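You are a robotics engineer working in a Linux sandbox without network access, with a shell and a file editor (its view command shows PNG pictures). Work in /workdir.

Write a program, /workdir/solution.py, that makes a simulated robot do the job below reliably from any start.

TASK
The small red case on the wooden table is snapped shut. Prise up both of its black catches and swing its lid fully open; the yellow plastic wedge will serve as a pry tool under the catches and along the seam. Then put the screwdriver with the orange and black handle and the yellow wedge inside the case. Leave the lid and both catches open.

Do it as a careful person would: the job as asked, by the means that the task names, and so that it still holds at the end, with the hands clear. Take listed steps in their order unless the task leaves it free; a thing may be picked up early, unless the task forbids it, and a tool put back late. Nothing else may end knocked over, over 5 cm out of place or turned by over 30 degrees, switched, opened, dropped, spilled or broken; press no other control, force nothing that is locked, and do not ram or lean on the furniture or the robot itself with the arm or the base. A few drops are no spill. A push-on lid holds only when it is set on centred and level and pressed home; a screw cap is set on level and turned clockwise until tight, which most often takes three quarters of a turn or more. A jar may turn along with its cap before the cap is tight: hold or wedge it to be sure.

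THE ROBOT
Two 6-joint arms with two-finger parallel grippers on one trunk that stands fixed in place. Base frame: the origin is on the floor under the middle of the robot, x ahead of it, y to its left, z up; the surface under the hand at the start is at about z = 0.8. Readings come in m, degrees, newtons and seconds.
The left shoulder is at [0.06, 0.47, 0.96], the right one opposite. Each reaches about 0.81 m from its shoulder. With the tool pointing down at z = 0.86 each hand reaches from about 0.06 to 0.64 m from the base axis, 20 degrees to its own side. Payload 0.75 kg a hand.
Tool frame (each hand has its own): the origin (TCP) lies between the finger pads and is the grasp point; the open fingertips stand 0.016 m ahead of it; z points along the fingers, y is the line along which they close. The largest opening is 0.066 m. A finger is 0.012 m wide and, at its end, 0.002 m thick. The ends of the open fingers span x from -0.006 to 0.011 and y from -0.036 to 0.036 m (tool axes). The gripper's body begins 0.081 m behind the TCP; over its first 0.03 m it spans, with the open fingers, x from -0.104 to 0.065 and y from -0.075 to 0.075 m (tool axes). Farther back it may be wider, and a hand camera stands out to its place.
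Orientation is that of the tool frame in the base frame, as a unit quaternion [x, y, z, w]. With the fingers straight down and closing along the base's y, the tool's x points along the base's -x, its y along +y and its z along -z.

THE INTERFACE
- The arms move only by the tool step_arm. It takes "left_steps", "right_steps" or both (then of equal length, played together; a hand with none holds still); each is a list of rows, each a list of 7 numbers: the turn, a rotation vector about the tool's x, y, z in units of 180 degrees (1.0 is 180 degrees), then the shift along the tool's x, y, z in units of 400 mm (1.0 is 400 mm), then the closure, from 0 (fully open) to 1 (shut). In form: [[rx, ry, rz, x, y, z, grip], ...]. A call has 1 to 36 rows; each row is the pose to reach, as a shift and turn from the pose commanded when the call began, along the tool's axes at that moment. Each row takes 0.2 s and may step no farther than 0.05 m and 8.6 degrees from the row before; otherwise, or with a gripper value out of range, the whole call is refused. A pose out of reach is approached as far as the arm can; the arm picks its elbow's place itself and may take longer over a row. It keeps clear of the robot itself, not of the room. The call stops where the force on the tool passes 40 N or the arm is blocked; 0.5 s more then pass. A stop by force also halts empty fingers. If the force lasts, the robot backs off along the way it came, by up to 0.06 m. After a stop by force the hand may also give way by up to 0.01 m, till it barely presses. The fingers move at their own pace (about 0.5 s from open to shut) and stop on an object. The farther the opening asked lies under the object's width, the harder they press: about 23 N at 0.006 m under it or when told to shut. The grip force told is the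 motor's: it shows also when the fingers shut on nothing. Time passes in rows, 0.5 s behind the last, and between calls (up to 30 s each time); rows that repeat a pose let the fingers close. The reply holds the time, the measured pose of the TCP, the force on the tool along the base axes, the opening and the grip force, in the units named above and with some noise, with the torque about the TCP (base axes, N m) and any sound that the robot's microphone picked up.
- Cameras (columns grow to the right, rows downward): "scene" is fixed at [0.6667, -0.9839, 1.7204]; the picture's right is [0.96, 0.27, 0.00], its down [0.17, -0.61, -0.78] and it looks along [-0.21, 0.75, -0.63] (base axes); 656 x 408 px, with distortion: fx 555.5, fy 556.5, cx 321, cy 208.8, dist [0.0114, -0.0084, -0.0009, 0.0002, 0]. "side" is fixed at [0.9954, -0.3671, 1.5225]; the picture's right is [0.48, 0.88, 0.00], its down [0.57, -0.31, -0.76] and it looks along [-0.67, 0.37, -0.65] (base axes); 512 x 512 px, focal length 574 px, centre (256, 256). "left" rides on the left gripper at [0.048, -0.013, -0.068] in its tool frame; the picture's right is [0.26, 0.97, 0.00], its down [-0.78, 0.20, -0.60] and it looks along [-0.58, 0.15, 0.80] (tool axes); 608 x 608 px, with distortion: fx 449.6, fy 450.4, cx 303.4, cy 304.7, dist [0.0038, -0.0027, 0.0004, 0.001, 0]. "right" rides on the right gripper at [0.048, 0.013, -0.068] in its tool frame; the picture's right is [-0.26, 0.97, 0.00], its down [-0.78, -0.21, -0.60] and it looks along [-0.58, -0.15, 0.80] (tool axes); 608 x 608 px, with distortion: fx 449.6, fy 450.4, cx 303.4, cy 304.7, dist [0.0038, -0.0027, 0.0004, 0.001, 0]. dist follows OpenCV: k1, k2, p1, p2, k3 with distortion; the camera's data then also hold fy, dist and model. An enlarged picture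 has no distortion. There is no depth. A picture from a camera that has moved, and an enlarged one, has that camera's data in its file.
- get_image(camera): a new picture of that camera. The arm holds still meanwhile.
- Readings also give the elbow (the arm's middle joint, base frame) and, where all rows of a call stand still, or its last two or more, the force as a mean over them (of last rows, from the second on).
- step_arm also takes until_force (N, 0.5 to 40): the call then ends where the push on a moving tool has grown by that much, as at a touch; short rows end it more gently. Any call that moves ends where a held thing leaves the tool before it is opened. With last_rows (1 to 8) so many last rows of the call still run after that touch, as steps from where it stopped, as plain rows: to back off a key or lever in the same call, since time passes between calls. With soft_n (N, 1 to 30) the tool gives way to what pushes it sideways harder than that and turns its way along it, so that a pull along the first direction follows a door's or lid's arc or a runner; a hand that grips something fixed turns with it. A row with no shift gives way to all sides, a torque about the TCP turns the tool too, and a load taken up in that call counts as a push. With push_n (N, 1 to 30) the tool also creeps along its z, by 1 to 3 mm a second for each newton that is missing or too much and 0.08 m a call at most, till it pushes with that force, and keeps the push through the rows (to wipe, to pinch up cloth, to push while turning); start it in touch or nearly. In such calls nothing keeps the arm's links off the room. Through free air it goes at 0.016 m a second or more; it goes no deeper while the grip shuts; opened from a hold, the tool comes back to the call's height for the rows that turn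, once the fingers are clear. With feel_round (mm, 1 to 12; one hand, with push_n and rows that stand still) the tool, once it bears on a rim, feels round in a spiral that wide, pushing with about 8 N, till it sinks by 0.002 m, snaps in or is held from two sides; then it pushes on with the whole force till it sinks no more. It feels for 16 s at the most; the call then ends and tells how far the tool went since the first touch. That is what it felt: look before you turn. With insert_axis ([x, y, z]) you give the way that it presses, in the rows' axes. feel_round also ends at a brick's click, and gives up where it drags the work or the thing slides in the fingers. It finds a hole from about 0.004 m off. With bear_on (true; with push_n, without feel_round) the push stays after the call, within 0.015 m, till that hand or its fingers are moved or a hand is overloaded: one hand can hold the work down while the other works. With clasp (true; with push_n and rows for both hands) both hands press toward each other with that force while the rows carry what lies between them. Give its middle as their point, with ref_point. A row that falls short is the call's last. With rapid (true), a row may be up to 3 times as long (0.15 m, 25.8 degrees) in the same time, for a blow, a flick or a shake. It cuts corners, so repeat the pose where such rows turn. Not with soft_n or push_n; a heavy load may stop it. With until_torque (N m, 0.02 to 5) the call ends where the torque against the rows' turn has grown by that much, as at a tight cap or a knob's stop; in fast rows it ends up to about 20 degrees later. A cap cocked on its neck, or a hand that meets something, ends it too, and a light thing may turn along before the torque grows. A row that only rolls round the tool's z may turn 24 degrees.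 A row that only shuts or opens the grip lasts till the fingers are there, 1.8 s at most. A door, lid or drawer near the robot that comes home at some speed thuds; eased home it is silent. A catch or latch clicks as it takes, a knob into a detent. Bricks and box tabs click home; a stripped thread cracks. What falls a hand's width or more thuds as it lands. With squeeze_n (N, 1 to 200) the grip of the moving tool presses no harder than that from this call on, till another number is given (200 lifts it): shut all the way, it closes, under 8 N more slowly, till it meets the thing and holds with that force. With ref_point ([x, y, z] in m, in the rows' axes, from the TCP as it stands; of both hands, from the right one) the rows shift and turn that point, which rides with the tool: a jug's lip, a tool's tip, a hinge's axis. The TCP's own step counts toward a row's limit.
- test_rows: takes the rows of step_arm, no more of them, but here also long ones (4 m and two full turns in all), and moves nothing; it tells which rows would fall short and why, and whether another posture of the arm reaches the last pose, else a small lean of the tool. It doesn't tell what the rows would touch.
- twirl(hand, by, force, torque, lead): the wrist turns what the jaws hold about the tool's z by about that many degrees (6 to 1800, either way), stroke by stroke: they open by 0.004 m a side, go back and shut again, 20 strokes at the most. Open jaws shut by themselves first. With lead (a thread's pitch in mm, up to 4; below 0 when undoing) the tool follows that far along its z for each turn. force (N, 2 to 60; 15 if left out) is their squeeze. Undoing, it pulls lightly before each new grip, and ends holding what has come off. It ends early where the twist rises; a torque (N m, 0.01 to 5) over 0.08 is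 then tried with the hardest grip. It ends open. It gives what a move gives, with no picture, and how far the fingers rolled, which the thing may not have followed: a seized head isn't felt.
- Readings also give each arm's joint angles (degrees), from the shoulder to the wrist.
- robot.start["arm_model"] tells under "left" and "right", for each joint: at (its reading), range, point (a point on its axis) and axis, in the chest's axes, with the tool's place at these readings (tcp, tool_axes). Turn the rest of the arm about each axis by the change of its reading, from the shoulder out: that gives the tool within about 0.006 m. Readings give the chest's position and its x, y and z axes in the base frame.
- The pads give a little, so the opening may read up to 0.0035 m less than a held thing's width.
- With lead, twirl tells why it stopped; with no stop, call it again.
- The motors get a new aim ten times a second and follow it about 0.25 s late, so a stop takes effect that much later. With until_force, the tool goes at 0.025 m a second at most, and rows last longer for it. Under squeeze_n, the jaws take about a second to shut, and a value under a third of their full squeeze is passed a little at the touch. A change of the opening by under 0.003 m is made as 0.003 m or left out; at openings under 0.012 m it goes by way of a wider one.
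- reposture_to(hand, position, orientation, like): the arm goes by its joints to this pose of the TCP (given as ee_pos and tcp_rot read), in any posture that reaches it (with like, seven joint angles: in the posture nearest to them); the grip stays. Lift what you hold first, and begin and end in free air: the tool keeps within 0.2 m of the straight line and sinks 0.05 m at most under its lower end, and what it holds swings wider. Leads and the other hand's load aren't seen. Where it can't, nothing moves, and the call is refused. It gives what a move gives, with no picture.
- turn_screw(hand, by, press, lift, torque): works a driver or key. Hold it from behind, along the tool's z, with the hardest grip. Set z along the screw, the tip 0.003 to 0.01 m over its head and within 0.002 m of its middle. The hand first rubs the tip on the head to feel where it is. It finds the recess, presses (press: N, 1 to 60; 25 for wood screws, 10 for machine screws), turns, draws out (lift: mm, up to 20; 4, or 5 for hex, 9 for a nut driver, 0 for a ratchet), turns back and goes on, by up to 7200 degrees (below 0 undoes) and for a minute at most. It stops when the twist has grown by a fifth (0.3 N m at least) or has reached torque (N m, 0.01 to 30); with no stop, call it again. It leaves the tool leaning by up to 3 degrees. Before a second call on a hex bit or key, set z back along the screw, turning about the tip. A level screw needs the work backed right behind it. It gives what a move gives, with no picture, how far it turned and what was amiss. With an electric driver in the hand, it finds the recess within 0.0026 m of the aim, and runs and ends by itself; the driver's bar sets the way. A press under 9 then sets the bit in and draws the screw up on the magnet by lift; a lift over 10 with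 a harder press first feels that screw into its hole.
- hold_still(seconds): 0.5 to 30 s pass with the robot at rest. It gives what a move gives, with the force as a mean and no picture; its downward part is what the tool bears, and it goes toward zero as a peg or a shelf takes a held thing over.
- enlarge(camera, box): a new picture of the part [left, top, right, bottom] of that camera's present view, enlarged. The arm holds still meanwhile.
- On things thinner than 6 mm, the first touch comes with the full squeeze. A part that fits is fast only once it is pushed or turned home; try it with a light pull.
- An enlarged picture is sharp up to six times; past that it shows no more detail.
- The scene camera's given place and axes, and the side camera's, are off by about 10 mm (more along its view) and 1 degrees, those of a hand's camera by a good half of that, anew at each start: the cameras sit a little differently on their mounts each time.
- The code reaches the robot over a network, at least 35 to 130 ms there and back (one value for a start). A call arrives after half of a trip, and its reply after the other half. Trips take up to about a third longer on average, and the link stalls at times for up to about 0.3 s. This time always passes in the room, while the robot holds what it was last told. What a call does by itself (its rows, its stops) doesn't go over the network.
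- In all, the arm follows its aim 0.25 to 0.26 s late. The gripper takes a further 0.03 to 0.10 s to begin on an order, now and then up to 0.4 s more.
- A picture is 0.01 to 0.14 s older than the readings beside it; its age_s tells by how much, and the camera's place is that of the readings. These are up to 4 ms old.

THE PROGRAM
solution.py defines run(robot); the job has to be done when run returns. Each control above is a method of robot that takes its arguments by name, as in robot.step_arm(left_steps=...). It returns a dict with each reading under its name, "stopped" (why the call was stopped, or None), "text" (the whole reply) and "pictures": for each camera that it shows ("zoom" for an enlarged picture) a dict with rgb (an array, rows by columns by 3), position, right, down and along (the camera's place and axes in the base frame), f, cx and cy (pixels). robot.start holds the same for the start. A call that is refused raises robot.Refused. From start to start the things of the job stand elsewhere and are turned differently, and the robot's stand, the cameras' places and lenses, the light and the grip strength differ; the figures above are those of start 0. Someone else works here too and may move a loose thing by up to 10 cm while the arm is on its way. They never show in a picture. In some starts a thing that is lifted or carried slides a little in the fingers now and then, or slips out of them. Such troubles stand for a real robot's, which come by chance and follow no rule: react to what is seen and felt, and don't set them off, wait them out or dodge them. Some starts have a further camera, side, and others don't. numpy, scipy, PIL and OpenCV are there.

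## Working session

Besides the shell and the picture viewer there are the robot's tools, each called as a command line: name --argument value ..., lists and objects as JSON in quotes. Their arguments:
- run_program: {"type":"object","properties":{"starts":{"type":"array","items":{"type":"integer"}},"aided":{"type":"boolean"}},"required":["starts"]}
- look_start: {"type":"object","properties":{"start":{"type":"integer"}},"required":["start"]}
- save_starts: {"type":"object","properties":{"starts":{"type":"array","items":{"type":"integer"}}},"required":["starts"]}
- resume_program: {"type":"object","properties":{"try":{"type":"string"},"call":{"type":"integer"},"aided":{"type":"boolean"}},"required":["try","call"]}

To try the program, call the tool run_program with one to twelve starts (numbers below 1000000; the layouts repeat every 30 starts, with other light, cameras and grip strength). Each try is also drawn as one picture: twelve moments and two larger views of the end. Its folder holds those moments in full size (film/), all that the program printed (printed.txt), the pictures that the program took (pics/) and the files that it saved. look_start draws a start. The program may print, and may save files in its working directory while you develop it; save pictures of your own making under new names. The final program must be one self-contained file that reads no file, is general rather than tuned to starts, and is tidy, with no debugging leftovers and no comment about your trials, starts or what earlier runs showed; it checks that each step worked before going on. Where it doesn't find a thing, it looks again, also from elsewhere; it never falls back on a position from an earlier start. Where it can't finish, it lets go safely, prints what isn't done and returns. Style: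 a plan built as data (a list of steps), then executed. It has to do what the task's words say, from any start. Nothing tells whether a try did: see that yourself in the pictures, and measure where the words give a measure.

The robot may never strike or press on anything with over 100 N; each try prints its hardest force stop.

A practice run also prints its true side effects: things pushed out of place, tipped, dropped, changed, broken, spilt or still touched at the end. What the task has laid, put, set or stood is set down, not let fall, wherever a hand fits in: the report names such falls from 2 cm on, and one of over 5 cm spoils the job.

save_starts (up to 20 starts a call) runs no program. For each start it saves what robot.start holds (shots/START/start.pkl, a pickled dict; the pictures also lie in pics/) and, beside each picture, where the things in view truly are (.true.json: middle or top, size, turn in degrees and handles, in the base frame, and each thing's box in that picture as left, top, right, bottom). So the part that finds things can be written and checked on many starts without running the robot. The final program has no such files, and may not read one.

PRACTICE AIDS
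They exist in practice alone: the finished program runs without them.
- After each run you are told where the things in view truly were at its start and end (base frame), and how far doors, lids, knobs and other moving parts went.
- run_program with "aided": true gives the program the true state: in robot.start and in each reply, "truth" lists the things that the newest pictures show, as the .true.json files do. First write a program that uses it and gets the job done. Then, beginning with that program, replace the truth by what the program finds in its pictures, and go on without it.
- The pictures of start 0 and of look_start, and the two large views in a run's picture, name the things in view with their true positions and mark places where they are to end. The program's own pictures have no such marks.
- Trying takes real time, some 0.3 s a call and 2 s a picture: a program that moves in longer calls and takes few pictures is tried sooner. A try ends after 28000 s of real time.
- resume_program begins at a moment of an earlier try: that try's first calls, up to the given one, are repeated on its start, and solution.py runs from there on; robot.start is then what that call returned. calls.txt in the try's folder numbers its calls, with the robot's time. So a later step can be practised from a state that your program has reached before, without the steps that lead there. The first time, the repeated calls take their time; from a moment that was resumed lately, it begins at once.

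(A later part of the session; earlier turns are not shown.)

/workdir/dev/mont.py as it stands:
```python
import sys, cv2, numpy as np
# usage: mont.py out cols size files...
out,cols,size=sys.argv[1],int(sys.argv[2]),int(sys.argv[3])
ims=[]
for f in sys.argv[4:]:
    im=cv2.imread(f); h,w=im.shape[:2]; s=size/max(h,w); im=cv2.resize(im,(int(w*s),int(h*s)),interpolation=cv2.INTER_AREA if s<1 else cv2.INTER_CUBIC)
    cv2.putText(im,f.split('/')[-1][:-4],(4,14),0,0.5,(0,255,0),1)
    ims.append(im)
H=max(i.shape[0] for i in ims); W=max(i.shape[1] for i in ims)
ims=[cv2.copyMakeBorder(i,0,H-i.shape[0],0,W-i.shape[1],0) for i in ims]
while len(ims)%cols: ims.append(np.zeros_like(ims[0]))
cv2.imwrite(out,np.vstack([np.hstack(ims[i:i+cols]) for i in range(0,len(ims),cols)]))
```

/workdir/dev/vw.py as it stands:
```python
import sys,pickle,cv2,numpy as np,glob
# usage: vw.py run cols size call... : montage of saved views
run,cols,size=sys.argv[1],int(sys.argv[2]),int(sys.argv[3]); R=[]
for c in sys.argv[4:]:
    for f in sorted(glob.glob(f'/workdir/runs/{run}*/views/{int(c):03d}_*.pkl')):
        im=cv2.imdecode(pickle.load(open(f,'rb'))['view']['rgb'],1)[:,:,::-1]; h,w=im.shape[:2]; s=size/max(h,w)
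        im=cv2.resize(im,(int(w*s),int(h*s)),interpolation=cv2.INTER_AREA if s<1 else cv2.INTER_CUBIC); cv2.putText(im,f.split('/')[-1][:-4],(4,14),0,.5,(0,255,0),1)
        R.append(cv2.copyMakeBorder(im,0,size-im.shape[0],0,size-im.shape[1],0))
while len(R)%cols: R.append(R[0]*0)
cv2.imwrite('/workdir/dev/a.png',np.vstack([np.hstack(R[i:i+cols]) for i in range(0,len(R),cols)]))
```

View /workdir/runs/023_start34/film.png

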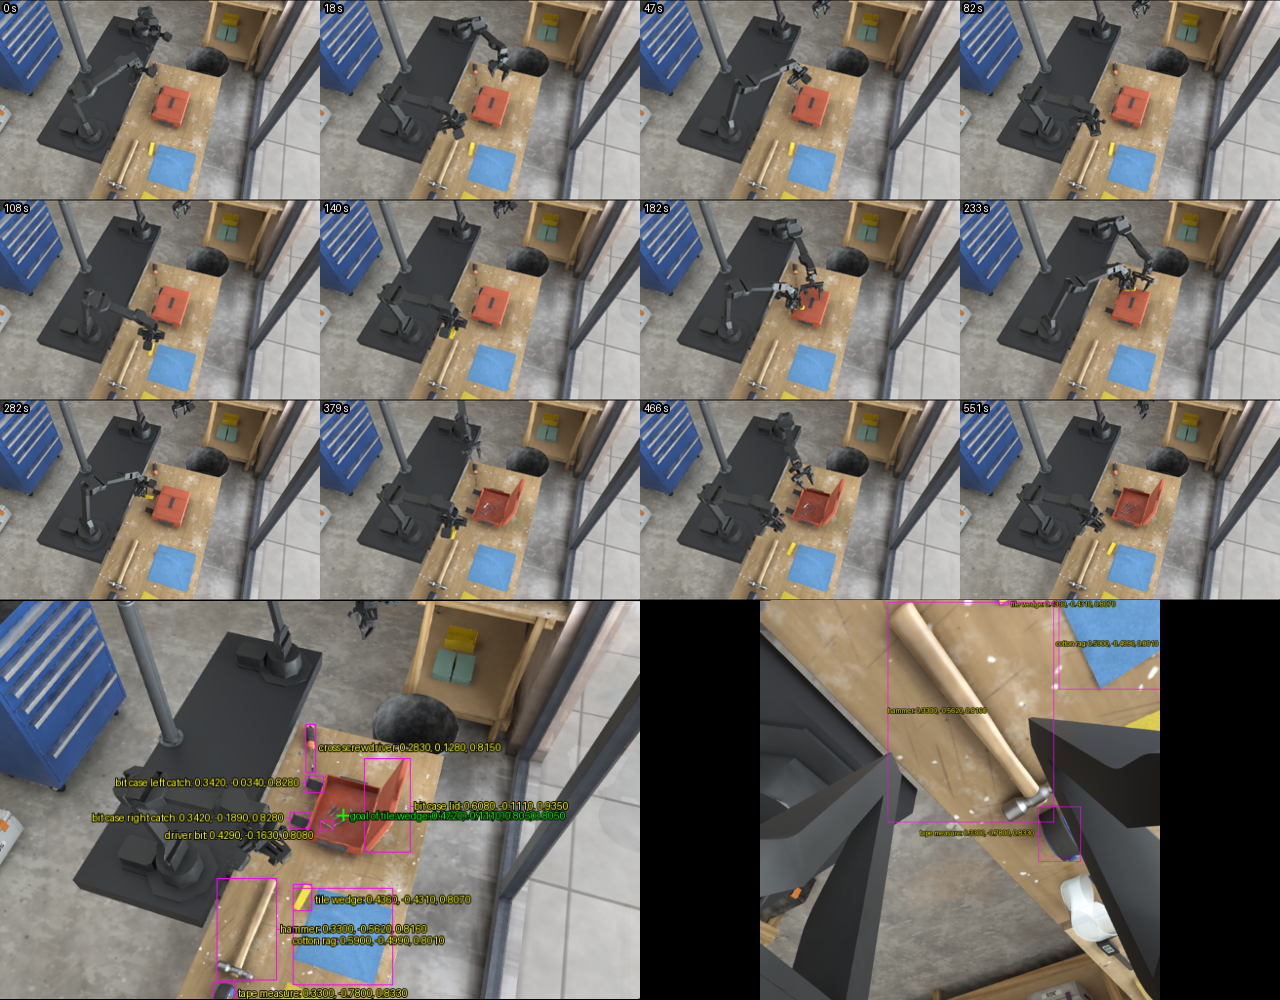

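```bash
cd /workdir; sed -n '/== step 8/,/!! call 158/p' runs/023_start34/out.txt | cut -c1-230
```

```text
== step 8 put the screwdriver inside at call 132, t 304 real 623s
  [133] t310 l n18 to [ 0.395 -0.058  0.989] err [ 0.9 -2.2  0.8] dq [-0.1  1.1 -2.4  0.4  0.8 -0.9] F [-11.  33.  -7.] op66.0 L80.0 R80.0 lid105.0 case[0.472, -0.111] -90.0 
  [135] t313 l n7 to [ 0.431 -0.072  0.994] err [ 0.6  0.2 -3. ] dq [-0.1  0.5 -0.6  0.2  0.6 -0.1] F [ 14. -29.   3.] op66.0 L80.0 R80.0 lid105.0 case[0.472, -0.111] -90.0 
    fit#52 sight_case left@136 found 144 share 0.77 x [0.009 0.002 0.001 0.    0.    0.   ]
    learn innov [ 0.4 -1.5  0.3] [0.5 0.1 0.1] chi 5 case [ 0.47  -0.111 -0.103]
    fit#53 sight_case left@136 found 147 share 0.83 x [ 0.002 -0.006 -0.002  0.001 -0.001 -0.001]
    learn innov [-0.4 -1.3 -0.7] [ 0.1 -0.3 -0.1] chi 4 case [ 0.47  -0.111 -0.089]
  [138] t324 l n45 to [0.29  0.13  0.982] err [0.  1.5 0.6] dq [-0.1 -0.1  0.   0.   0.3 -0.2] F [  8. -13.  -1.] op48.0 L80.0 R80.0 lid105.0 case[0.472, -0.111] -90.0 
    search ['left'] 3 0.56 [  0.258   0.181 288.   ]
    fit#54 fit left@139 found 70 share 0.85 x [  0.261   0.178 -67.966]
    fit#55 fit left@139 found 70 share 0.85 x [  0.261   0.178 292.031]
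    fit#56 fit left@139 found 35 share 0.30 x [  0.263   0.175 475.946]
  [141] t336 l n21 to [0.257 0.182 0.913] err [ 0.2 -1.6  2.6] dq [-0.2 -0.3 -0.2  0.8 -0.3 -1.1] F [  5. -14.  -2.] op48.0 L80.0 R80.0 lid105.0 case[0.472, -0.111] -90.0 
  [142] t338 l n4 to [0.257 0.182 0.868] err [-0.1  0.7 -1.9] dq [ 0.3  0.4  0.1 -1.7  0.3  1.8] F [ 1. -2.  5.] op48.0 L80.0 R80.0 lid105.0 case[0.472, -0.111] -90.0 
    fit#57 fit left@143 found 20 share 0.50 x [  0.261   0.181 -66.801]
!! call 143: Could not put the screwdriver inside: the screwdriver is not where it was ['attempt:1375', 'put_inside:1336', 'take:1005']
  [145] t342 l n4 to [0.247 0.189 0.942] err [-0.  -0.   0.1] dq [ 0.   0.  -0.1  0.   0.1  0. ] F [  2.  -0. -11.] op56.0 L80.0 R80.0 lid105.0 case[0.472, -0.111] -90.0 
  [146] t346 l n17 to [0.36 0.47 1.09] err [ 1.1 -1.  -2.1] dq [ 0.2  0.4  0.  -0.1 -0.1 -0.1] F [-12.  -0. -10.] op56.0 L80.0 R80.0 lid105.0 case[0.472, -0.111] -90.0 
  [148] t355 l n18 to [ 0.395 -0.058  0.989] err [ 1.2 -0.8  2.5] dq [-0.1 -0.1 -0.2  0.  -0.3  0.1] F [-3.  7.  1.] op56.0 L80.0 R80.0 lid105.0 case[0.472, -0.111] -90.0 
  [150] t358 l n7 to [ 0.431 -0.072  0.994] err [-0.6 -0.7 -5.9] dq [ 0.2  0.7 -0.4 -0.3  0.4  0.2] F [ 10. -22.   1.] op56.0 L80.0 R80.0 lid105.0 case[0.472, -0.111] -90.0 
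    fit#58 sight_case left@151 found 123 share 0.75 x [ 0.006 -0.     0.002  0.     0.001  0.001]
    learn innov [0.  0.1 0.9] [ 0.3 -0.   0.1] chi 1 case [ 0.47  -0.111 -0.082]
    fit#59 sight_case left@151 found 141 share 0.82 x [ 0.001 -0.005 -0.002  0.001 -0.001 -0.001]
    learn innov [-0.1 -0.9 -0.5] [ 0.1 -0.3 -0.1] chi 3 case [ 0.47  -0.111 -0.074]
  [153] t370 l n45 to [0.29  0.13  0.982] err [ 0.9  0.1 -0.2] dq [-0.   0.3 -0.4 -0.2  0.4  0.1] F [  9. -15.   0.] op48.0 L80.0 R80.0 lid105.0 case[0.472, -0.111] -90.0 
    search ['left'] 3 0.57 [  0.258   0.181 288.   ]
    fit#60 fit left@154 found 73 share 0.89 x [  0.261   0.178 -67.941]
    fit#61 fit left@154 found 73 share 0.89 x [  0.261   0.178 292.045]
    fit#62 fit left@154 found 35 share 0.28 x [  0.262   0.175 475.835]
  [156] t381 l n21 to [0.256 0.181 0.913] err [ 0.6 -0.3  0.9] dq [ 0.1 -0.   0.  -1.1  0.1  1.2] F [  7. -13.  -1.] op48.0 L80.0 R80.0 lid105.0 case[0.472, -0.111] -90.0 
  [157] t383 l n4 to [0.256 0.181 0.868] err [ 0.   0.2 -1. ] dq [-0.   0.2 -0.1  0.4  0.1 -0.2] F [-1. -2.  4.] op48.0 L80.0 R80.0 lid105.0 case[0.472, -0.111] -90.0 
    fit#63 fit left@158 found 27 share 0.56 x [  0.261   0.181 -67.344]
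!! call 158: Could not put the screwdriver inside: the screwdriver is not where it was ['attempt:1375', 'put_inside:1336', 'take:1005']
```

```bash
cd /workdir; python dev/mont.py dev/a.png 3 500 runs/023_start34/fits/054.jpg runs/023_start34/fits/057.jpg runs/023_start34/fits/063.jpg; grep -h "fit left\|fit right" runs/02[23]*/out.txt | awk '{print $3,$5,$7}' | tr '\n' ';' | fold -w 200
```

```text
left@36 81 0.75;left@36 24 0.19;left@44 81 0.76;left@44 22 0.17;left@47 75 0.66;left@49 78 0.72;left@69 82 0.75;left@69 33 0.25;right@74 105 0.91;right@74 104 1.00;right@77 110 1.00;right@79 110 1.00;
left@158 82 0.76;left@158 30 0.23;left@161 59 0.58;left@163 48 0.46;left@180 6 0.07;left@180 6 0.07;left@182 24 0.27;left@182 33 0.65;right@203 101 0.92;right@203 79 0.72;left@37 86 0.79;left@37 37 0.
28;right@43 110 1.00;right@43 83 0.75;right@46 108 1.00;right@48 110 1.00;left@131 90 0.81;left@131 35 0.27;left@134 76 0.66;left@136 57 0.52;left@153 6 0.10;left@153 8 0.09;left@155 33 0.25;left@155 
74 0.71;right@176 110 1.00;right@176 72 0.65;left@42 100 0.72;left@42 100 0.72;left@42 27 0.22;right@48 110 1.00;right@48 74 0.67;right@48 110 1.00;right@51 116 1.00;right@53 116 1.00;left@134 104 0.7
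5;left@134 105 0.76;left@134 33 0.28;left@140 110 0.80;left@140 110 0.80;left@140 31 0.27;left@143 91 0.72;left@145 89 0.78;left@161 94 0.83;left@161 94 0.83;left@161 34 0.26;left@164 43 0.69;left@166
 35 0.51;left@182 75 0.82;left@182 75 0.82;left@182 36 0.29;right@202 110 1.00;right@202 110 1.00;right@202 68 0.62;left@40 111 0.86;left@40 111 0.86;left@40 36 0.31;right@46 110 1.00;right@46 110 1.0
0;right@46 81 0.74;right@50 110 1.00;right@52 110 1.00;right@116 71 0.65;right@116 71 0.65;right@116 110 1.00;right@119 110 1.00;right@121 110 1.00;left@153 118 0.93;left@153 118 0.93;left@153 35 0.30
;left@156 90 0.90;left@158 99 0.82;left@174 58 0.77;left@174 57 0.76;left@174 32 0.27;right@195 102 1.00;right@195 102 1.00;right@195 102 1.00;left@41 65 0.82;left@41 65 0.82;left@41 33 0.31;right@47 
107 0.97;right@47 79 0.72;right@47 107 0.97;right@50 110 1.00;right@52 110 1.00;left@139 70 0.85;left@139 70 0.85;left@139 35 0.30;left@143 20 0.50;left@154 73 0.89;left@154 73 0.89;left@154 35 0.28;l
eft@158 27 0.56;left@169 74 0.89;left@169 74 0.89;left@169 35 0.27;left@173 38 0.62;left@175 31 0.44;left@196 76 0.92;left@196 76 0.92;left@196 34 0.26;left@200 35 0.61;left@202 30 0.42;left@214 72 0.
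88;left@214 72 0.88;left@214 34 0.28;left@218 38 0.67;left@220 26 0.39;left@42 78 0.73;left@42 83 0.78;left@42 37 0.36;right@48 100 0.91;right@48 62 0.56;right@48 100 0.91;right@51 99 1.00;right@53 11
0 1.00;left@144 61 0.73;left@144 61 0.73;left@144 32 0.30;left@147 71 0.79;left@149 64 0.62;left@165 68 0.77;left@165 67 0.76;left@165 34 0.28;right@185 102 1.00;right@185 102 1.00;right@185 102 1.00;
left@41 85 0.90;left@41 85 0.90;left@41 39 0.41;right@47 86 0.78;right@47 87 0.79;right@47 102 0.93;right@50 110 1.00;right@52 110 1.00;right@124 110 1.00;right@124 110 1.00;right@124 90 0.82;right@12
7 97 0.88;right@129 94 0.85;left@162 85 0.87;left@162 85 0.87;left@162 37 0.37;left@168 88 0.89;left@168 88 0.89;left@168 37 0.38;left@171 42 0.79;left@173 40 0.65;left@189 66 0.68;left@189 66 0.68;le
ft@189 24 0.20;left@197 86 0.80;left@197 85 0.79;left@197 33 0.29;left@200 67 0.63;left@202 72 0.59;left@218 67 0.84;left@218 67 0.84;left@218 35 0.29;right@239 100 0.91;right@239 100 0.91;right@239 7
3 0.66;left@41 78 0.89;left@41 78 0.89;left@41 36 0.33;right@47 73 0.66;right@47 73 0.66;right@47 107 0.97;right@50 110 1.00;right@52 110 1.00;right@133 76 0.75;right@133 90 1.00;right@133 76 0.75;rig
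ht@136 110 1.00;right@138 110 1.00;left@167 84 0.86;left@167 84 0.86;left@167 35 0.32;left@170 89 0.81;left@172 80 0.70;left@188 67 0.87;left@188 67 0.87;left@188 37 0.33;right@208 110 1.00;right@208 
110 1.00;right@208 89 0.81;
```

View /workdir/dev/a.png

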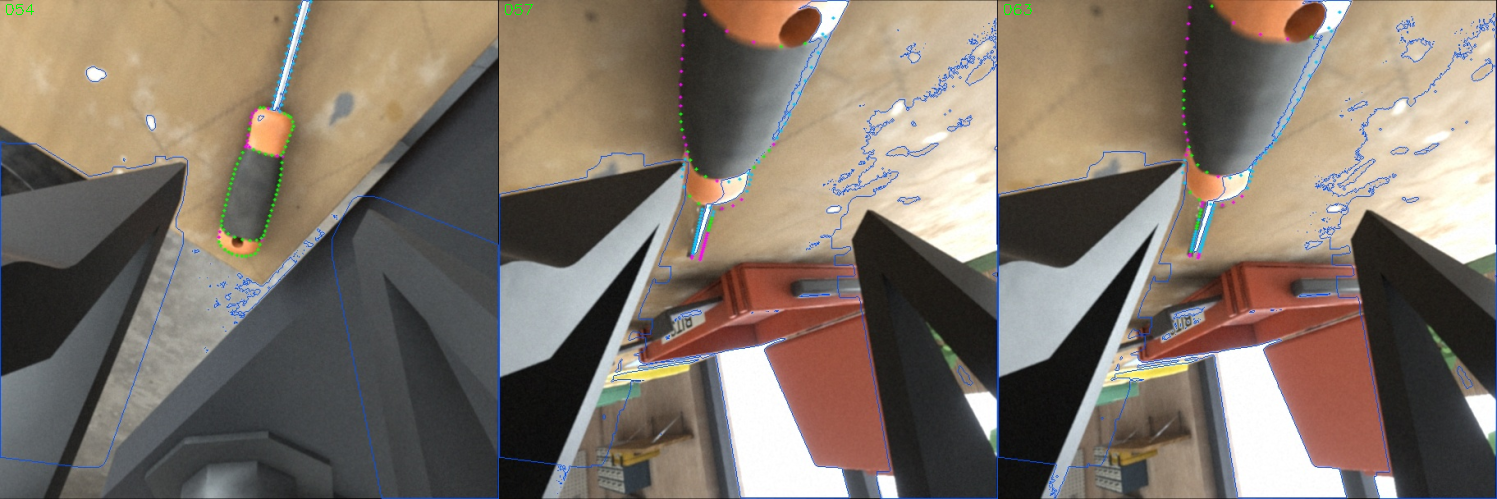

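```bash
cd /workdir; sed -n '/== step 6/,/== step 7/p' runs/023_start32/out.txt | grep -v "learn\|sight_case" | cut -c1-200 | head -60; cat runs/023_start32/printed.txt | head
```

```text
== step 6 prise up the left catch at call 86, t 187 real 374s
  [87] t190 l n5 to [0.367 0.224 0.971] err [-0.8 -0.6  1. ] dq [-0.  -0.1 -0.1  0.3  0.2 -0.3] F [ 14. -11.   2.] op66.0 L0 R80.0 lid0 case[0.519, 0.047] -90.0 
    angle left 0.0 L0 R80.0 lid0 case[0.519, 0.047] -90.0 | 64 63 40 32 26 27 32 23 11 11 9 19 19 15 10 27 13 11 11 9 9 8 9 8 7 7 7 10 10 9 9 9 8
    fit#41 check_hold right@89 found 65 share 0.98 x [ 0.002  0.    -0.003 -0.035  0.474]
  [90] t194 l n9 to [0.36 0.47 1.09] err [-0.5  0.3  0.9] dq [-0.1 -0.2  0.1 -0.  -0.1 -0.1] F [ 2. -1. -9.] op66.0 L0 R80.0 lid0 case[0.519, 0.047] -90.0 
  [91] t199 r n16 to [0.495 0.103 0.929] err [ 1.8 -1.2  1.7] dq [-0.1  0.  -0.3 -0.2  0.4 -0.3] F [-13. -23.   2.] op20.8 L0 R80.0 lid0 case[0.519, 0.047] -90.0 
  [92] t205 l n24 to [0.557 0.156 0.935] err [ 1.1  1.3 -0.4] dq [-0.2  0.2 -0.3  0.1  0.2 -0.1] F [-28.  13.  -4.] op66.0 L0 R80.0 lid0 case[0.519, 0.047] -90.0 
  [94] t207 l n4 to [0.557 0.136 0.9  ] err [ 1.1  1.8 -1.9] dq [-0.3  0.4 -0.3  0.1  0.3  0.2] F [-19.  10.   0.] op66.0 L0 R80.0 lid0 case[0.519, 0.047] -90.0 
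  [95] t209 l n4 to [0.557 0.136 0.883] err [1.5 0.7 4.3] dq [-0.3 -0.2 -0.3  0.6  0.2  0.1] F [13. -4. 12.] op66.0 L0 R80.0 lid0 case[0.519, 0.047] -90.0 
  [96] t211 l press [  2.2   3.3 -21. ] off [ 0.2  0.4 -0.3] FL [-8. -1. 19.] FR [ -6. -11.   3.] op66.0 L0 R80.0 lid0 case[0.519, 0.047] -90.0 
    fit#44 check_hold right@98 found 75 share 0.88 x [ 0.002  0.    -0.002  6.073  0.675]
  [99] t213 r n2 to [0.485 0.103 0.91 ] err [ 0.9 -0.3 -0.9] dq [-0.   0.2 -0.3  0.1  0.3 -0.1] F [13. 25. -5.] op20.8 L0 R80.0 lid0 case[0.519, 0.047] -90.0 
  [100] t215 r n6 to [0.467 0.103 0.905] err [ 5.5 -3.3 -0.7] dq [-0.5  0.1 -0.  -0.2 -0.2  0.2] F [19. 25. -4.] op20.8 L0.2 R80.0 lid0 case[0.519, 0.047] -90.0 
  [101] t217 r press [-5.6 -0.  -2.1] off [-0.4 -0.4  0.2] FL [-6. -1. 20.] FR [16. 16. -4.] op20.8 L0.2 R80.0 lid0 case[0.519, 0.047] -90.0 
  [102] t218 r press [-8.5 -0.  -3.1] off [-1.  -0.3  0.7] FL [-7. -2. 20.] FR [19. 19. -0.] op20.8 L0.3 R80.0 lid0 case[0.519, 0.047] -90.0 
  [103] t220 r press [-11.3  -0.   -4.1] off [-20.5  12.2  -1.8] FL [-5. -3. 18.] FR [ 6. 13.  0.] op20.8 L24.1 R80.0 lid0 case[0.519, 0.047] -90.0 
  [104] t226 r n19 to [0.397 0.111 0.877] err [1.5 0.3 5.5] dq [-0.1 -0.5  0.3 -0.6 -0.2  0.3] F [ -4. -16.   6.] op20.8 L80.0 R80.0 lid0 case[0.519, 0.047] -90.0 
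  [105] t228 r n4 to [0.416 0.109 0.948] err [-1.3 -0.7 -4.2] dq [ 0.1  0.1  0.5 -0.2  0.1  0. ] F [ 2.  8. -7.] op20.8 L80.0 R80.0 lid0 case[0.519, 0.047] -90.0 
  [106] t230 l press [-0.  -0.  -0.1] off [0.3 0.6 0.2] FL [-2.  0.  1.] FR [ 3. 12. -6.] op65.9 L80.0 R80.0 lid0 case[0.519, 0.047] -90.0 
  [107] t232 l n5 to [0.558 0.167 0.947] err [ 0.5  1.3 -4.2] dq [-0.2  0.6 -0.2  0.3  0.3 -0.2] F [ 31. -14.   1.] op66.0 L80.0 R80.0 lid0 case[0.519, 0.047] -90.0 
!! call 108: Could not prise up the left catch: stopped in row 13 (right hand): the held thing left the tool; the commanded pose is now the measured one ['attempt:1375', 'open_catch:1261', 'look_at_ca
  [111] t242 l n15 to [0.36 0.47 1.09] err [0.3 0.3 2.9] dq [-0.  -0.3 -0.2 -0.1 -0.1 -0.2] F [15. -1.  7.] op66.0 L80.0 R80.0 lid0 case[0.519, 0.047] -90.0 
  [112] t245 r n8 to [ 0.36 -0.47  1.09] err [-0.5  1.5  1.4] dq [ 0.4 -0.2 -0.1 -0.2  0.1  0.5] F [15.  1.  6.] op40.0 L80.0 R80.0 lid0 case[0.519, 0.047] -90.0 
    search ['scene', 'side'] 1 0.77 [  0.591  -0.311 300.   ]
  [115] t249 r n12 to [ 0.575 -0.348  0.96 ] err [ 1.   0.6 -1.2] dq [-0.1  0.3 -0.3  0.4  0.   0. ] F [-24.  -6.  -5.] op37.1 L80.0 R80.0 lid0 case[0.519, 0.047] -90.0 
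    search ['right'] 1 0.87 [  0.597  -0.305 312.   ]
    fit#45 fit right@116 found 71 share 0.65 x [  0.594  -0.306 307.19 ]
    fit#46 fit right@116 found 71 share 0.65 x [  0.594  -0.306 307.221]
    fit#47 fit right@116 found 110 share 1.00 x [  0.545  -0.241 486.809]
  [117] t252 r n3 to [ 0.574 -0.28   0.906] err [ 0.1 -0.9  0.8] dq [ 0.  -0.1  0.1 -0.3 -0.   0.2] F [-25. -10.  -3.] op37.1 L80.0 R80.0 lid0 case[0.519, 0.047] -90.0 
  [118] t254 r n4 to [ 0.574 -0.28   0.861] err [0.8 0.6 1.6] dq [ 0.1 -0.3  0.2 -0.1 -0.4  0.1] F [6. 2. 6.] op37.1 L80.0 R80.0 lid0 case[0.519, 0.047] -90.0 
    fit#48 fit right@119 found 110 share 1.00 x [  0.545  -0.242 126.613]
  [120] t256 r n3 to [ 0.574 -0.281  0.832] err [0.2 0.6 0.4] dq [-0.   0.3 -0.6  0.2  0.6 -0.3] F [1. 1. 5.] op37.1 L80.0 R80.0 lid0 case[0.519, 0.047] -90.0 
    fit#49 fit right@121 found 110 share 1.00 x [  0.545  -0.242 126.593]
  [122] t258 r n4 to [ 0.574 -0.281  0.816] err [1.5 0.4 0.3] dq [ 0.   0.2 -0.5 -0.1  0.1  0.1] F [12.  5.  9.] op37.3 L80.0 R80.0 lid0 case[0.519, 0.047] -90.0 
  [124] t261 r n4 to [ 0.574 -0.281  0.846] err [-1.3 -0.2 -4.1] dq [ 0.   0.2  0.5  0.  -0.4  0.1] F [-4. -1. -9.] op20.8 L80.0 R80.0 lid0 case[0.519, 0.047] -90.0 
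    fit#50 check_hold right@125 found 81 share 1.00 x [-0.001  0.    -0.001 -1.06   0.362]
  [126] t263 r n4 to [ 0.574 -0.281  0.906] err [-0.2  0.2 -2. ] dq [ 0.   0.1  0.2  0.  -0.2 -0. ] F [ 2.  1. -8.] op20.8 L80.0 R80.0 lid0 case[0.519, 0.047] -90.0 
  [127] t267 r n14 to [ 0.36 -0.47  1.09] err [-0.8  2.6  0.4] dq [ 0.5 -0.4  0.4  0.  -0.4  0.1] F [15.  1.  6.] op20.8 L80.0 R80.0 lid0 case[0.519, 0.047] -90.0 
  [128] t275 l n23 to [0.367 0.224 0.971] err [ 0.   0.1 -1.1] dq [ 0.1  0.1  0.1 -0.2 -0.1  0.1] F [ 2. -1.  7.] op66.0 L80.0 R80.0 lid0 case[0.519, 0.047] -90.0 
    angle left 80.0 L80.0 R80.0 lid0 case[0.519, 0.047] -90.0 | 10 10 11 14 18 19 27 31 24 24 23 40 37 22 22 37 28 24 24 23 24 25 24 25 23 24 35 37 38 42 49 53 55
== step 7 swing the lid open at call 129, t 275 real 554s
!! 108: Could not prise up the left catch: stopped in row 13 (right hand): the held thing left the
```

View /workdir/runs/023_start32/film.png

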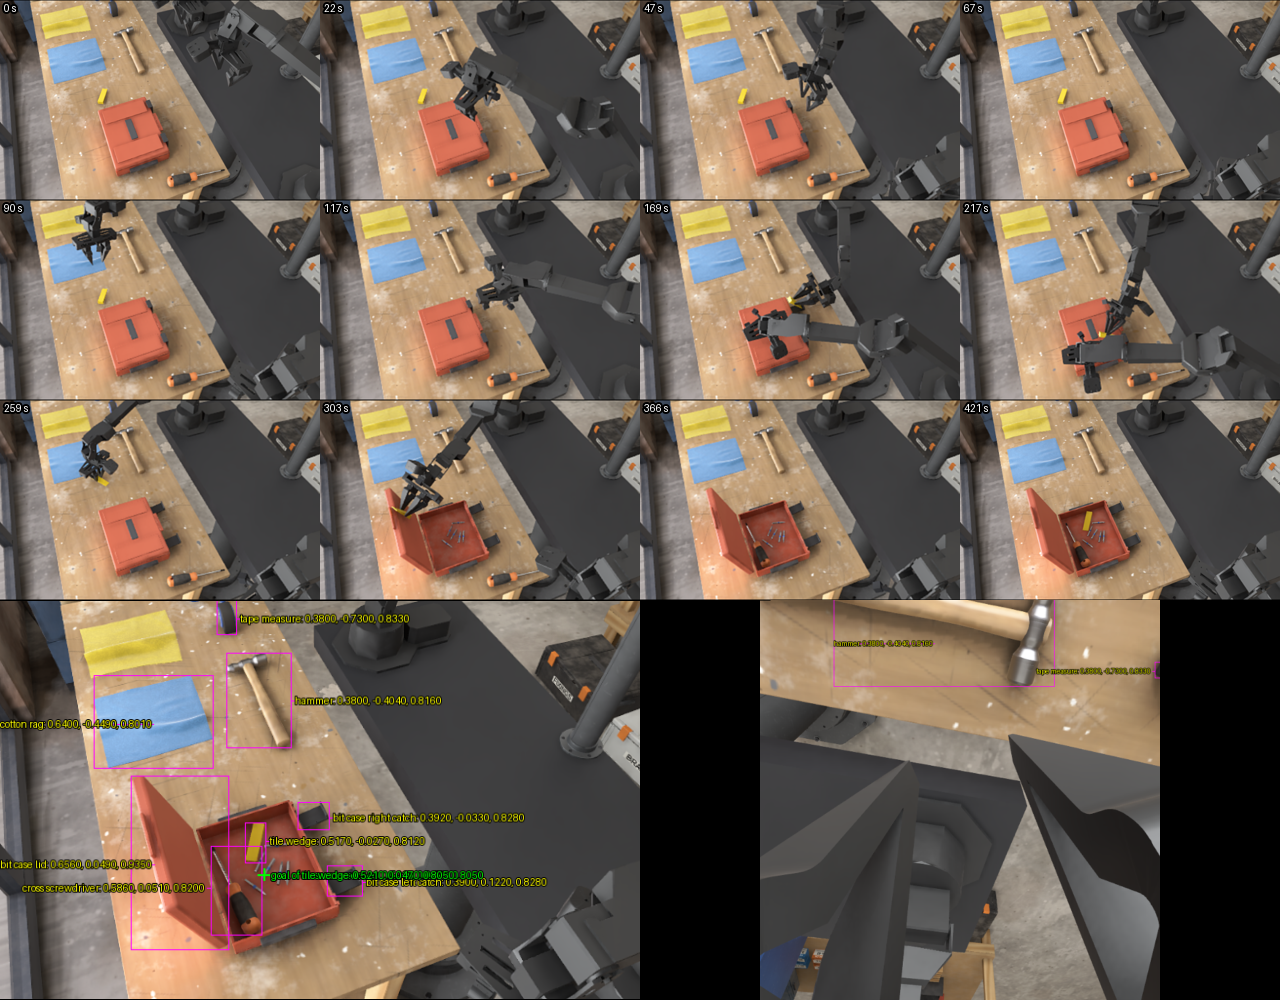

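```bash
cd /workdir; grep -A22 -- "--- 108 " runs/023_start32/texts.txt | cut -c1-200 | grep -v left_; echo; grep -A22 -- "--- 117 " runs/023_start46/texts.txt | cut -c1-200| grep -v left_; echo;  grep -A22 -- "--- 124 " runs/023_start49/texts.txt | cut -c1-200| grep -v left_; for s in 30 32 43 46 49; do echo "## $s"; grep check_hold runs/023_start$s/out.txt | awk '{$1="";$2="";print}' | tr -s ' '; done
```

```text
--- 108 step_arm {'right_steps': ([-0.3515, -0.1153, 0.4565, 0.5686, 1.2241, -0.6051, 1.0], 24)}
time: 235.5
right_ee_pos: [0.5061, -0.3201, 1.0468]
right_tcp_rot: [0.791, -0.57, 0.219, 0.018]
right_wrist_force: [2.2, 1.7, 1.3]
right_moment: [-0.04, 0.11, -0.05]
right_opening: 0.0
right_gripper_force: 25.9
right_joint angles: [28.4, 14.6, 0.0, 77.0, -24.0, 79.7, -77.6]
right_elbow: [0.1771, -0.407, 1.2352]
right joints allow a turn about the tool's z of: [250.0, -90.0]
heard: thud
stopped in row 13 (right hand): the held thing left the tool; the commanded pose is now the measured one
time: 236.5

--- 117 step_arm {'right_steps': ([-0.202, -0.098, 0.3704, 0.1816, 1.1342, -0.671, 1.0], 20)}
time: 261.6
right_ee_pos: [0.3628, -0.4628, 1.0892]
right_tcp_rot: [0.81, -0.586, 0.004, 0.017]
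right_wrist_force: [4.1, -1.7, 5.0]
right_moment: [0.11, 0.34, 0.02]
right_opening: 0.0
right_gripper_force: 20.2
right_joint angles: [2.5, -10.0, 0.0, 95.5, -1.8, 95.3, -105.8]
right_elbow: [0.0669, -0.47, 1.2663]
right joints allow a turn about the tool's z of: [280.0, -70.0]
heard: thud
stopped in row 17 (right hand): the held thing left the tool; the commanded pose is now the measured one
time: 262.5

--- 124 step_arm {'right_steps': ([0.0055, -0.0148, -0.0135, 0.0656, -0.0124, 0.1496, 1.0], 7)}
time: 265.6
right_ee_pos: [0.2421, -0.0711, 0.8531]
right_tcp_rot: [-0.021, 0.98, 0.017, 0.195]
right_wrist_force: [0.4, -0.5, 0.0]
right_moment: [0.17, 0.02, 0.02]
right_opening: 0.0
right_gripper_force: 26.0
right_joint angles: [74.8, 21.4, 0.0, 105.5, -28.6, 48.2, 90.7]
right_elbow: [0.103, -0.3109, 1.218]
right joints allow a turn about the tool's z of: [80.0, -260.0]
stopped in row 5 (right hand): the held thing left the tool; the commanded pose is now the measured one
time: 266.5
## 30
 right@57 found 92 share 1.00 x [ 0.002 -0. -0.002 -0.934 0.366]
 right@62 found 75 share 1.00 x [ 0.002 -0. -0.002 -1.111 0.328]
 right@71 found 76 share 1.00 x [ 0.002 -0. -0.002 -1.138 0.443]
 right@89 found 76 share 1.00 x [ 0.001 -0. -0.001 -1.318 0.055]
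 right@98 found 71 share 1.00 x [ 0.001 -0. -0.002 -1.572 0.205]
 right@117 found 73 share 0.89 x [ 0.002 -0. -0.001 -0.627 -0.139]
 left@149 found 46 share 0.85 x [ 0.001 0. -0.001 2.316 0.18 ]
 left@154 found 39 share 0.76 x [ 0.002 0. -0.001 1.683 0.279]
 left@170 found 33 share 0.80 x [ 0.001 0. 0. -0.097 0.706]
 left@175 found 23 share 0.49 x [ 0. -0. 0. 1.369 -0.106]
 right@190 found 66 share 0.82 x [ 0.002 -0. -0.002 -1.604 0.127]
 right@195 found 71 share 1.00 x [ 0.002 -0. -0.002 -1.282 0.103]
## 32
 right@56 found 87 share 0.94 x [-0.001 0. -0. -1.538 0.054]
 right@61 found 62 share 0.94 x [-0.001 0. 0. -1.154 0.222]
 right@72 found 89 share 0.99 x [ 0.001 -0. -0.003 -1.019 0.216]
 right@89 found 65 share 0.98 x [ 0.002 0. -0.003 -0.035 0.474]
 right@98 found 75 share 0.88 x [ 0.002 0. -0.002 6.073 0.675]
 right@125 found 81 share 1.00 x [-0.001 0. -0.001 -1.06 0.362]
 right@136 found 69 share 0.95 x [-0.001 -0. -0.001 -0.373 0.398]
 left@162 found 41 share 0.73 x [ 0.001 0.001 0.001 2.101 -0.345]
 left@167 found 24 share 0.45 x [ 0.002 0.001 0.001 1.208 -0.269]
 right@183 found 82 share 0.90 x [-0.002 -0. -0.002 -0.998 0.325]
 right@187 found 66 share 1.00 x [-0.002 -0. -0.002 -0.824 0.559]
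## 43
 right@57 found 91 share 0.98 x [-0.002 -0. -0.002 -2.686 -1.687]
 right@62 found 71 share 0.95 x [-0.002 -0. -0.003 -2.662 -1.092]
 right@72 found 90 share 0.96 x [-0.002 -0. -0.003 -2.258 -0.916]
 right@92 found 85 share 0.98 x [-0.002 -0. -0.002 -2.871 0.63 ]
 right@102 found 76 share 0.94 x [-0.002 -0. -0.003 -2.105 0.482]
 right@127 found 88 share 1.00 x [-0.002 -0. -0.002 0.503 0.052]
 left@153 found 33 share 0.66 x [ 0.001 0.001 -0.001 2.171 -0.589]
 left@158 found 22 share 0.45 x [ 0.002 0.001 -0.001 2.13 -0.546]
 right@174 found 77 share 0.89 x [-0.002 -0. -0.003 -0.842 0.61 ]
 right@178 found 77 share 0.92 x [-0.002 -0. -0.003 -0.362 0.479]
## 46
 right@56 found 92 share 0.96 x [ 0.002 0. -0.002 -1.064 -2.321]
 right@61 found 66 share 0.67 x [ 0.001 0.001 -0.003 -2.544 0.286]
 right@72 found 100 share 0.98 x [ 0.002 0. -0.004 3.227 -0.53 ]
 right@93 found 82 share 1.00 x [ 0.001 0.001 -0.004 4.21 -0.027]
 right@102 found 58 share 0.79 x [ 0. 0.001 -0.001 9.467 0.263]
 right@133 found 57 share 0.85 x [ 0. 0.001 0. -3.442 0.7 ]
 right@145 found 80 share 0.89 x [ 0. 0. 0. -3.584 0.088]
 left@177 found 23 share 0.55 x [-0.002 -0. -0. 5.768 -0.287]
 left@182 found 25 share 0.74 x [-0.002 0. -0.001 5.051 -0.402]
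 left@206 found 44 share 0.80 x [ 0.002 -0. -0.001 1.084 0.978]
 left@211 found 23 share 0.43 x [ 0.002 -0. -0.001 0.772 0.665]
 right@226 found 73 share 0.84 x [-0.001 0.001 -0.002 -2.682 -0.284]
 right@231 found 79 share 0.94 x [-0.001 0.001 -0.004 -2.62 -0.119]
## 49
 right@56 found 71 share 0.93 x [ 0. 0. -0.002 -1.703 0.311]
 right@61 found 60 share 0.65 x [-0. 0.001 -0.003 1.448 -0.572]
 right@71 found 76 share 1.00 x [-0.001 0.001 -0.003 1.093 0.42 ]
 right@90 found 72 share 1.00 x [-0.001 0.001 -0.002 0.489 0.258]
 right@99 found 72 share 0.99 x [-0. 0.001 -0.002 0.795 1.087]
 right@121 found 68 share 0.87 x [-0.001 0.002 -0.002 4.631 -0.027]
 right@142 found 76 share 0.89 x [ 0. 0. -0.002 -0.433 -0.022]
 right@150 found 71 share 0.89 x [-0.001 0.001 -0.003 2.935 0.113]
 left@176 found 39 share 0.67 x [ 0. -0. -0.001 2.414 -0.681]
 left@181 found 21 share 0.42 x [ 0.001 -0. -0.001 1.95 -0.78 ]
 right@196 found 60 share 0.71 x [-0.003 0.001 -0.001 5.806 0.716]
 right@201 found 56 share 0.77 x [-0. 0.001 -0.001 8.518 1.007]
```

```bash
cd /workdir; sed -n '/== step 7/,/== step 8/p' runs/023_start49/out.txt | grep -v "learn\|sight_case" | cut -c1-200 | head -60; python dev/vw.py 023_start49 4 400 127 128 129 130 131 132 133 134 135 136 137 138
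```

```text
== step 7 swing the lid open at call 114, t 249 real 516s
  [115] t254 l n15 to [0.36 0.47 1.09] err [-2.3  0.9  0.3] dq [-0.4 -0.4  0.4  0.3  0.  -0.5] F [ 2. -1. -8.] op66.1 L80.0 R80.0 lid0 case[0.422, -0.069] -90.0 
    angle lid 0.0 L80.0 R80.0 lid0 case[0.422, -0.069] -90.0 | 90 88 46 31 28 13 11 10 9 9 13 14 11 15 14 13 13 18 18 12 12 6 7 7 7 7 16 20 8 10 9 22 33
  [118] t260 r n21 to [ 0.339 -0.093  1.044] err [0.9 0.9 1.6] dq [-0.   0.2 -0.6 -0.1  0.2  0.2] F [-10. -15.  -7.] op20.9 L80.0 R80.0 lid0 case[0.422, -0.069] -90.0 
  [120] t263 r n8 to [ 0.249 -0.084  0.9  ] err [-0.   0.6  0.8] dq [-0.1  0.1 -0.4  0.5  0.4 -0.1] F [ 5. 16. -2.] op20.9 L80.0 R80.0 lid0 case[0.422, -0.069] -90.0 
    fit#51 check_hold right@121 found 68 share 0.87 x [-0.001  0.002 -0.002  4.631 -0.027]
!! call 124: Could not swing the lid open: stopped in row 5 (right hand): the held thing left the tool; the commanded pose is now the measured one ['attempt:1375', 'open_lid:1304', 'line:294', 'follow
  [127] t270 r n4 to [ 0.242 -0.085  0.93 ] err [ 1.7  0.2 -0.1] dq [-0.2  0.  -0.   0.  -0.3 -0. ] F [ 1.  0. -9.] op39.9 L80.0 R80.0 lid0 case[0.422, -0.069] -90.0 
  [128] t275 r n19 to [ 0.36 -0.47  1.09] err [-1.3 -1.   0.9] dq [-0.2 -0.3  0.1 -0.   0.1 -0.2] F [ 2.  1. -8.] op39.9 L80.0 R80.0 lid0 case[0.422, -0.069] -90.0 
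    search ['scene', 'side'] 1 0.65 [  0.228  -0.074 168.   ]
  [132] t289 r n29 to [ 0.321 -0.125  0.954] err [1.  0.9 0.8] dq [-0.1  0.2 -0.4  0.1  0.2  0.1] F [ -8. -13.  -3.] op36.9 L80.0 R80.0 lid0 case[0.422, -0.069] -90.0 
    search ['right'] 1 0.83 [  0.303  -0.086 348.   ]
    fit#54 fit right@133 found 76 share 0.75 x [  0.221  -0.067 166.257]
    fit#55 fit right@133 found 90 share 1.00 x [  0.308  -0.084 350.713]
    fit#56 fit right@133 found 76 share 0.75 x [  0.221  -0.067 526.252]
  [134] t296 r n27 to [ 0.261 -0.076  0.906] err [2.1 1.5 0.7] dq [-0.1 -0.  -0.1 -0.1 -0.5 -0.2] F [-2. -6.  1.] op36.9 L80.0 R80.0 lid0 case[0.422, -0.069] -90.0 
  [135] t298 r n4 to [ 0.261 -0.076  0.861] err [-0.9 -0.4 -0.2] dq [ 0.2 -0.3  0.5 -0.3 -0.5  0.6] F [2. 2. 5.] op36.9 L80.0 R80.0 lid0 case[0.422, -0.069] -90.0 
    fit#57 fit right@136 found 110 share 1.00 x [ 0.31  -0.084 -8.96 ]
  [137] t300 r n3 to [ 0.262 -0.077  0.832] err [-0.2 -0.7 -0. ] dq [-0.   0.1 -0.2 -0.   0.5  0.3] F [1. 2. 6.] op36.9 L80.0 R80.0 lid0 case[0.422, -0.069] -90.0 
    fit#58 fit right@138 found 110 share 1.00 x [ 0.309 -0.084 -9.056]
  [139] t302 r n4 to [ 0.262 -0.077  0.816] err [0.3 0.4 0.9] dq [-0.1  0.  -0.3  0.1  0.4 -0.3] F [1. 2. 7.] op36.9 L80.0 R80.0 lid0 case[0.422, -0.069] -90.0 
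  [141] t305 r n4 to [ 0.262 -0.077  0.846] err [-0.2 -0.5 -1.2] dq [-0.1  0.1  0.1  0.2 -0.  -0.6] F [-1. -0. -9.] op20.9 L80.0 R80.0 lid0 case[0.422, -0.069] -90.0 
    fit#59 check_hold right@142 found 76 share 0.89 x [ 0.     0.    -0.002 -0.433 -0.022]
  [143] t307 r n4 to [ 0.262 -0.077  0.906] err [-0.1 -0.4 -0.8] dq [-0.1  0.2 -0.1  0.2  0.2 -0.5] F [ 0.  0. -9.] op20.9 L80.0 R80.0 lid0 case[0.422, -0.069] -90.0 
  [144] t312 r n16 to [ 0.36 -0.47  1.09] err [ 2.   0.5 -1.3] dq [ 0.1  0.4 -0.1  0.  -0.2 -0.1] F [14.  1.  4.] op20.9 L80.0 R80.0 lid0 case[0.422, -0.069] -90.0 
    angle lid 0.0 L80.0 R80.0 lid0 case[0.422, -0.069] -90.0 | 91 88 44 31 29 16 11 10 10 9 14 14 11 16 16 14 13 18 18 12 12 7 7 7 7 7 16 20 8 10 9 21 33
  [147] t316 r n13 to [ 0.339 -0.093  1.044] err [-0.3 -0.9  2.4] dq [-0.1 -0.1 -0.3  0.2  0.5 -0. ] F [ -9. -13.  -5.] op20.9 L80.0 R80.0 lid0 case[0.422, -0.069] -90.0 
  [149] t320 r n8 to [ 0.249 -0.084  0.899] err [-0.6  0.1 -0.6] dq [-0.   0.2 -0.2  0.3  0.3 -0.1] F [ 6. 16. -2.] op20.9 L80.0 R80.0 lid0 case[0.422, -0.069] -90.0 
    fit#63 check_hold right@150 found 71 share 0.89 x [-0.001  0.001 -0.003  2.935  0.113]
  [153] t322 r n3 to [ 0.249 -0.085  0.85 ] err [ 0.9 -0.2 -0.3] dq [-0.2  0.1 -0.1  0.1  0.  -0. ] F [1. 2. 6.] op20.9 L80.0 R80.0 lid0 case[0.422, -0.069] -90.0 
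  [154] t323 r n2 to [ 0.263 -0.085  0.85 ] err [ 0.1 -1.3 -0.7] dq [-0.  -0.   0.2 -0.1 -0.   0. ] F [ -5. -12.   2.] op20.9 L80.0 R80.0 lid0 case[0.422, -0.069] -90.0 
  [155] t325 r n4 to [ 0.279 -0.085  0.85 ] err [-2.5  0.9 -0.9] dq [ 0.3  0.1  0.1  0.2 -0.1  0.2] F [ -7. -13.   3.] op20.9 L80.0 R80.0 lid0 case[0.422, -0.069] -90.0 
  [157] t334 r n36 to [ 0.546 -0.095  1.019] err [-2.6  2.6  1.7] dq [ 0.3 -0.2 -0.1  0.4  0.1 -0.2] F [-14. -13.  -1.] op20.9 L80.0 R80.0 lid105.0 case[0.427, -0.069] -90.0 
  [158] t337 r n5 to [ 0.463 -0.122  1.031] err [ 0.   0.4 -1.1] dq [-0.   0.1 -0.1  0.2 -0.  -0.3] F [11. 13. -1.] op20.9 L80.0 R80.0 lid105.0 case[0.427, -0.069] -90.0 
  [159] t342 r n14 to [ 0.36 -0.47  1.09] err [-2.1  1.5 -1.4] dq [ 0.1 -0.5  0.8  0.3 -0.4  0.2] F [ 2.  1. -8.] op20.9 L80.0 R80.0 lid105.0 case[0.427, -0.069] -90.0 
    angle lid 105.0 L80.0 R80.0 lid105.0 case[0.427, -0.069] -90.0 | 4 3 3 3 3 3 3 3 12 20 12 3 4 4 4 4 4 6 17 22 21 15 22 23 25 26 27 22 34 38 40 40 50
== step 8 put the screwdriver inside at call 161, t 342 real 684s
```

```bash
cd /workdir; for s in 30 32 43 46 49; do grep "check_hold left" runs/023_start$s/out.txt | tail -1 | sed 's/.*fit#\([0-9]*\).*/\1/' | xargs printf "runs/023_start$s/fits/%03d.jpg "; done > /tmp/l; grep "check_hold left" runs/023_start49/out.txt | head -1 | sed 's/.*fit#\([0-9]*\).*/\1/' | xargs printf "runs/023_start49/fits/%03d.jpg " >> /tmp/l; python dev/mont.py dev/a.png 3 480 $(cat /tmp/l)
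```

```text
(no output)
```

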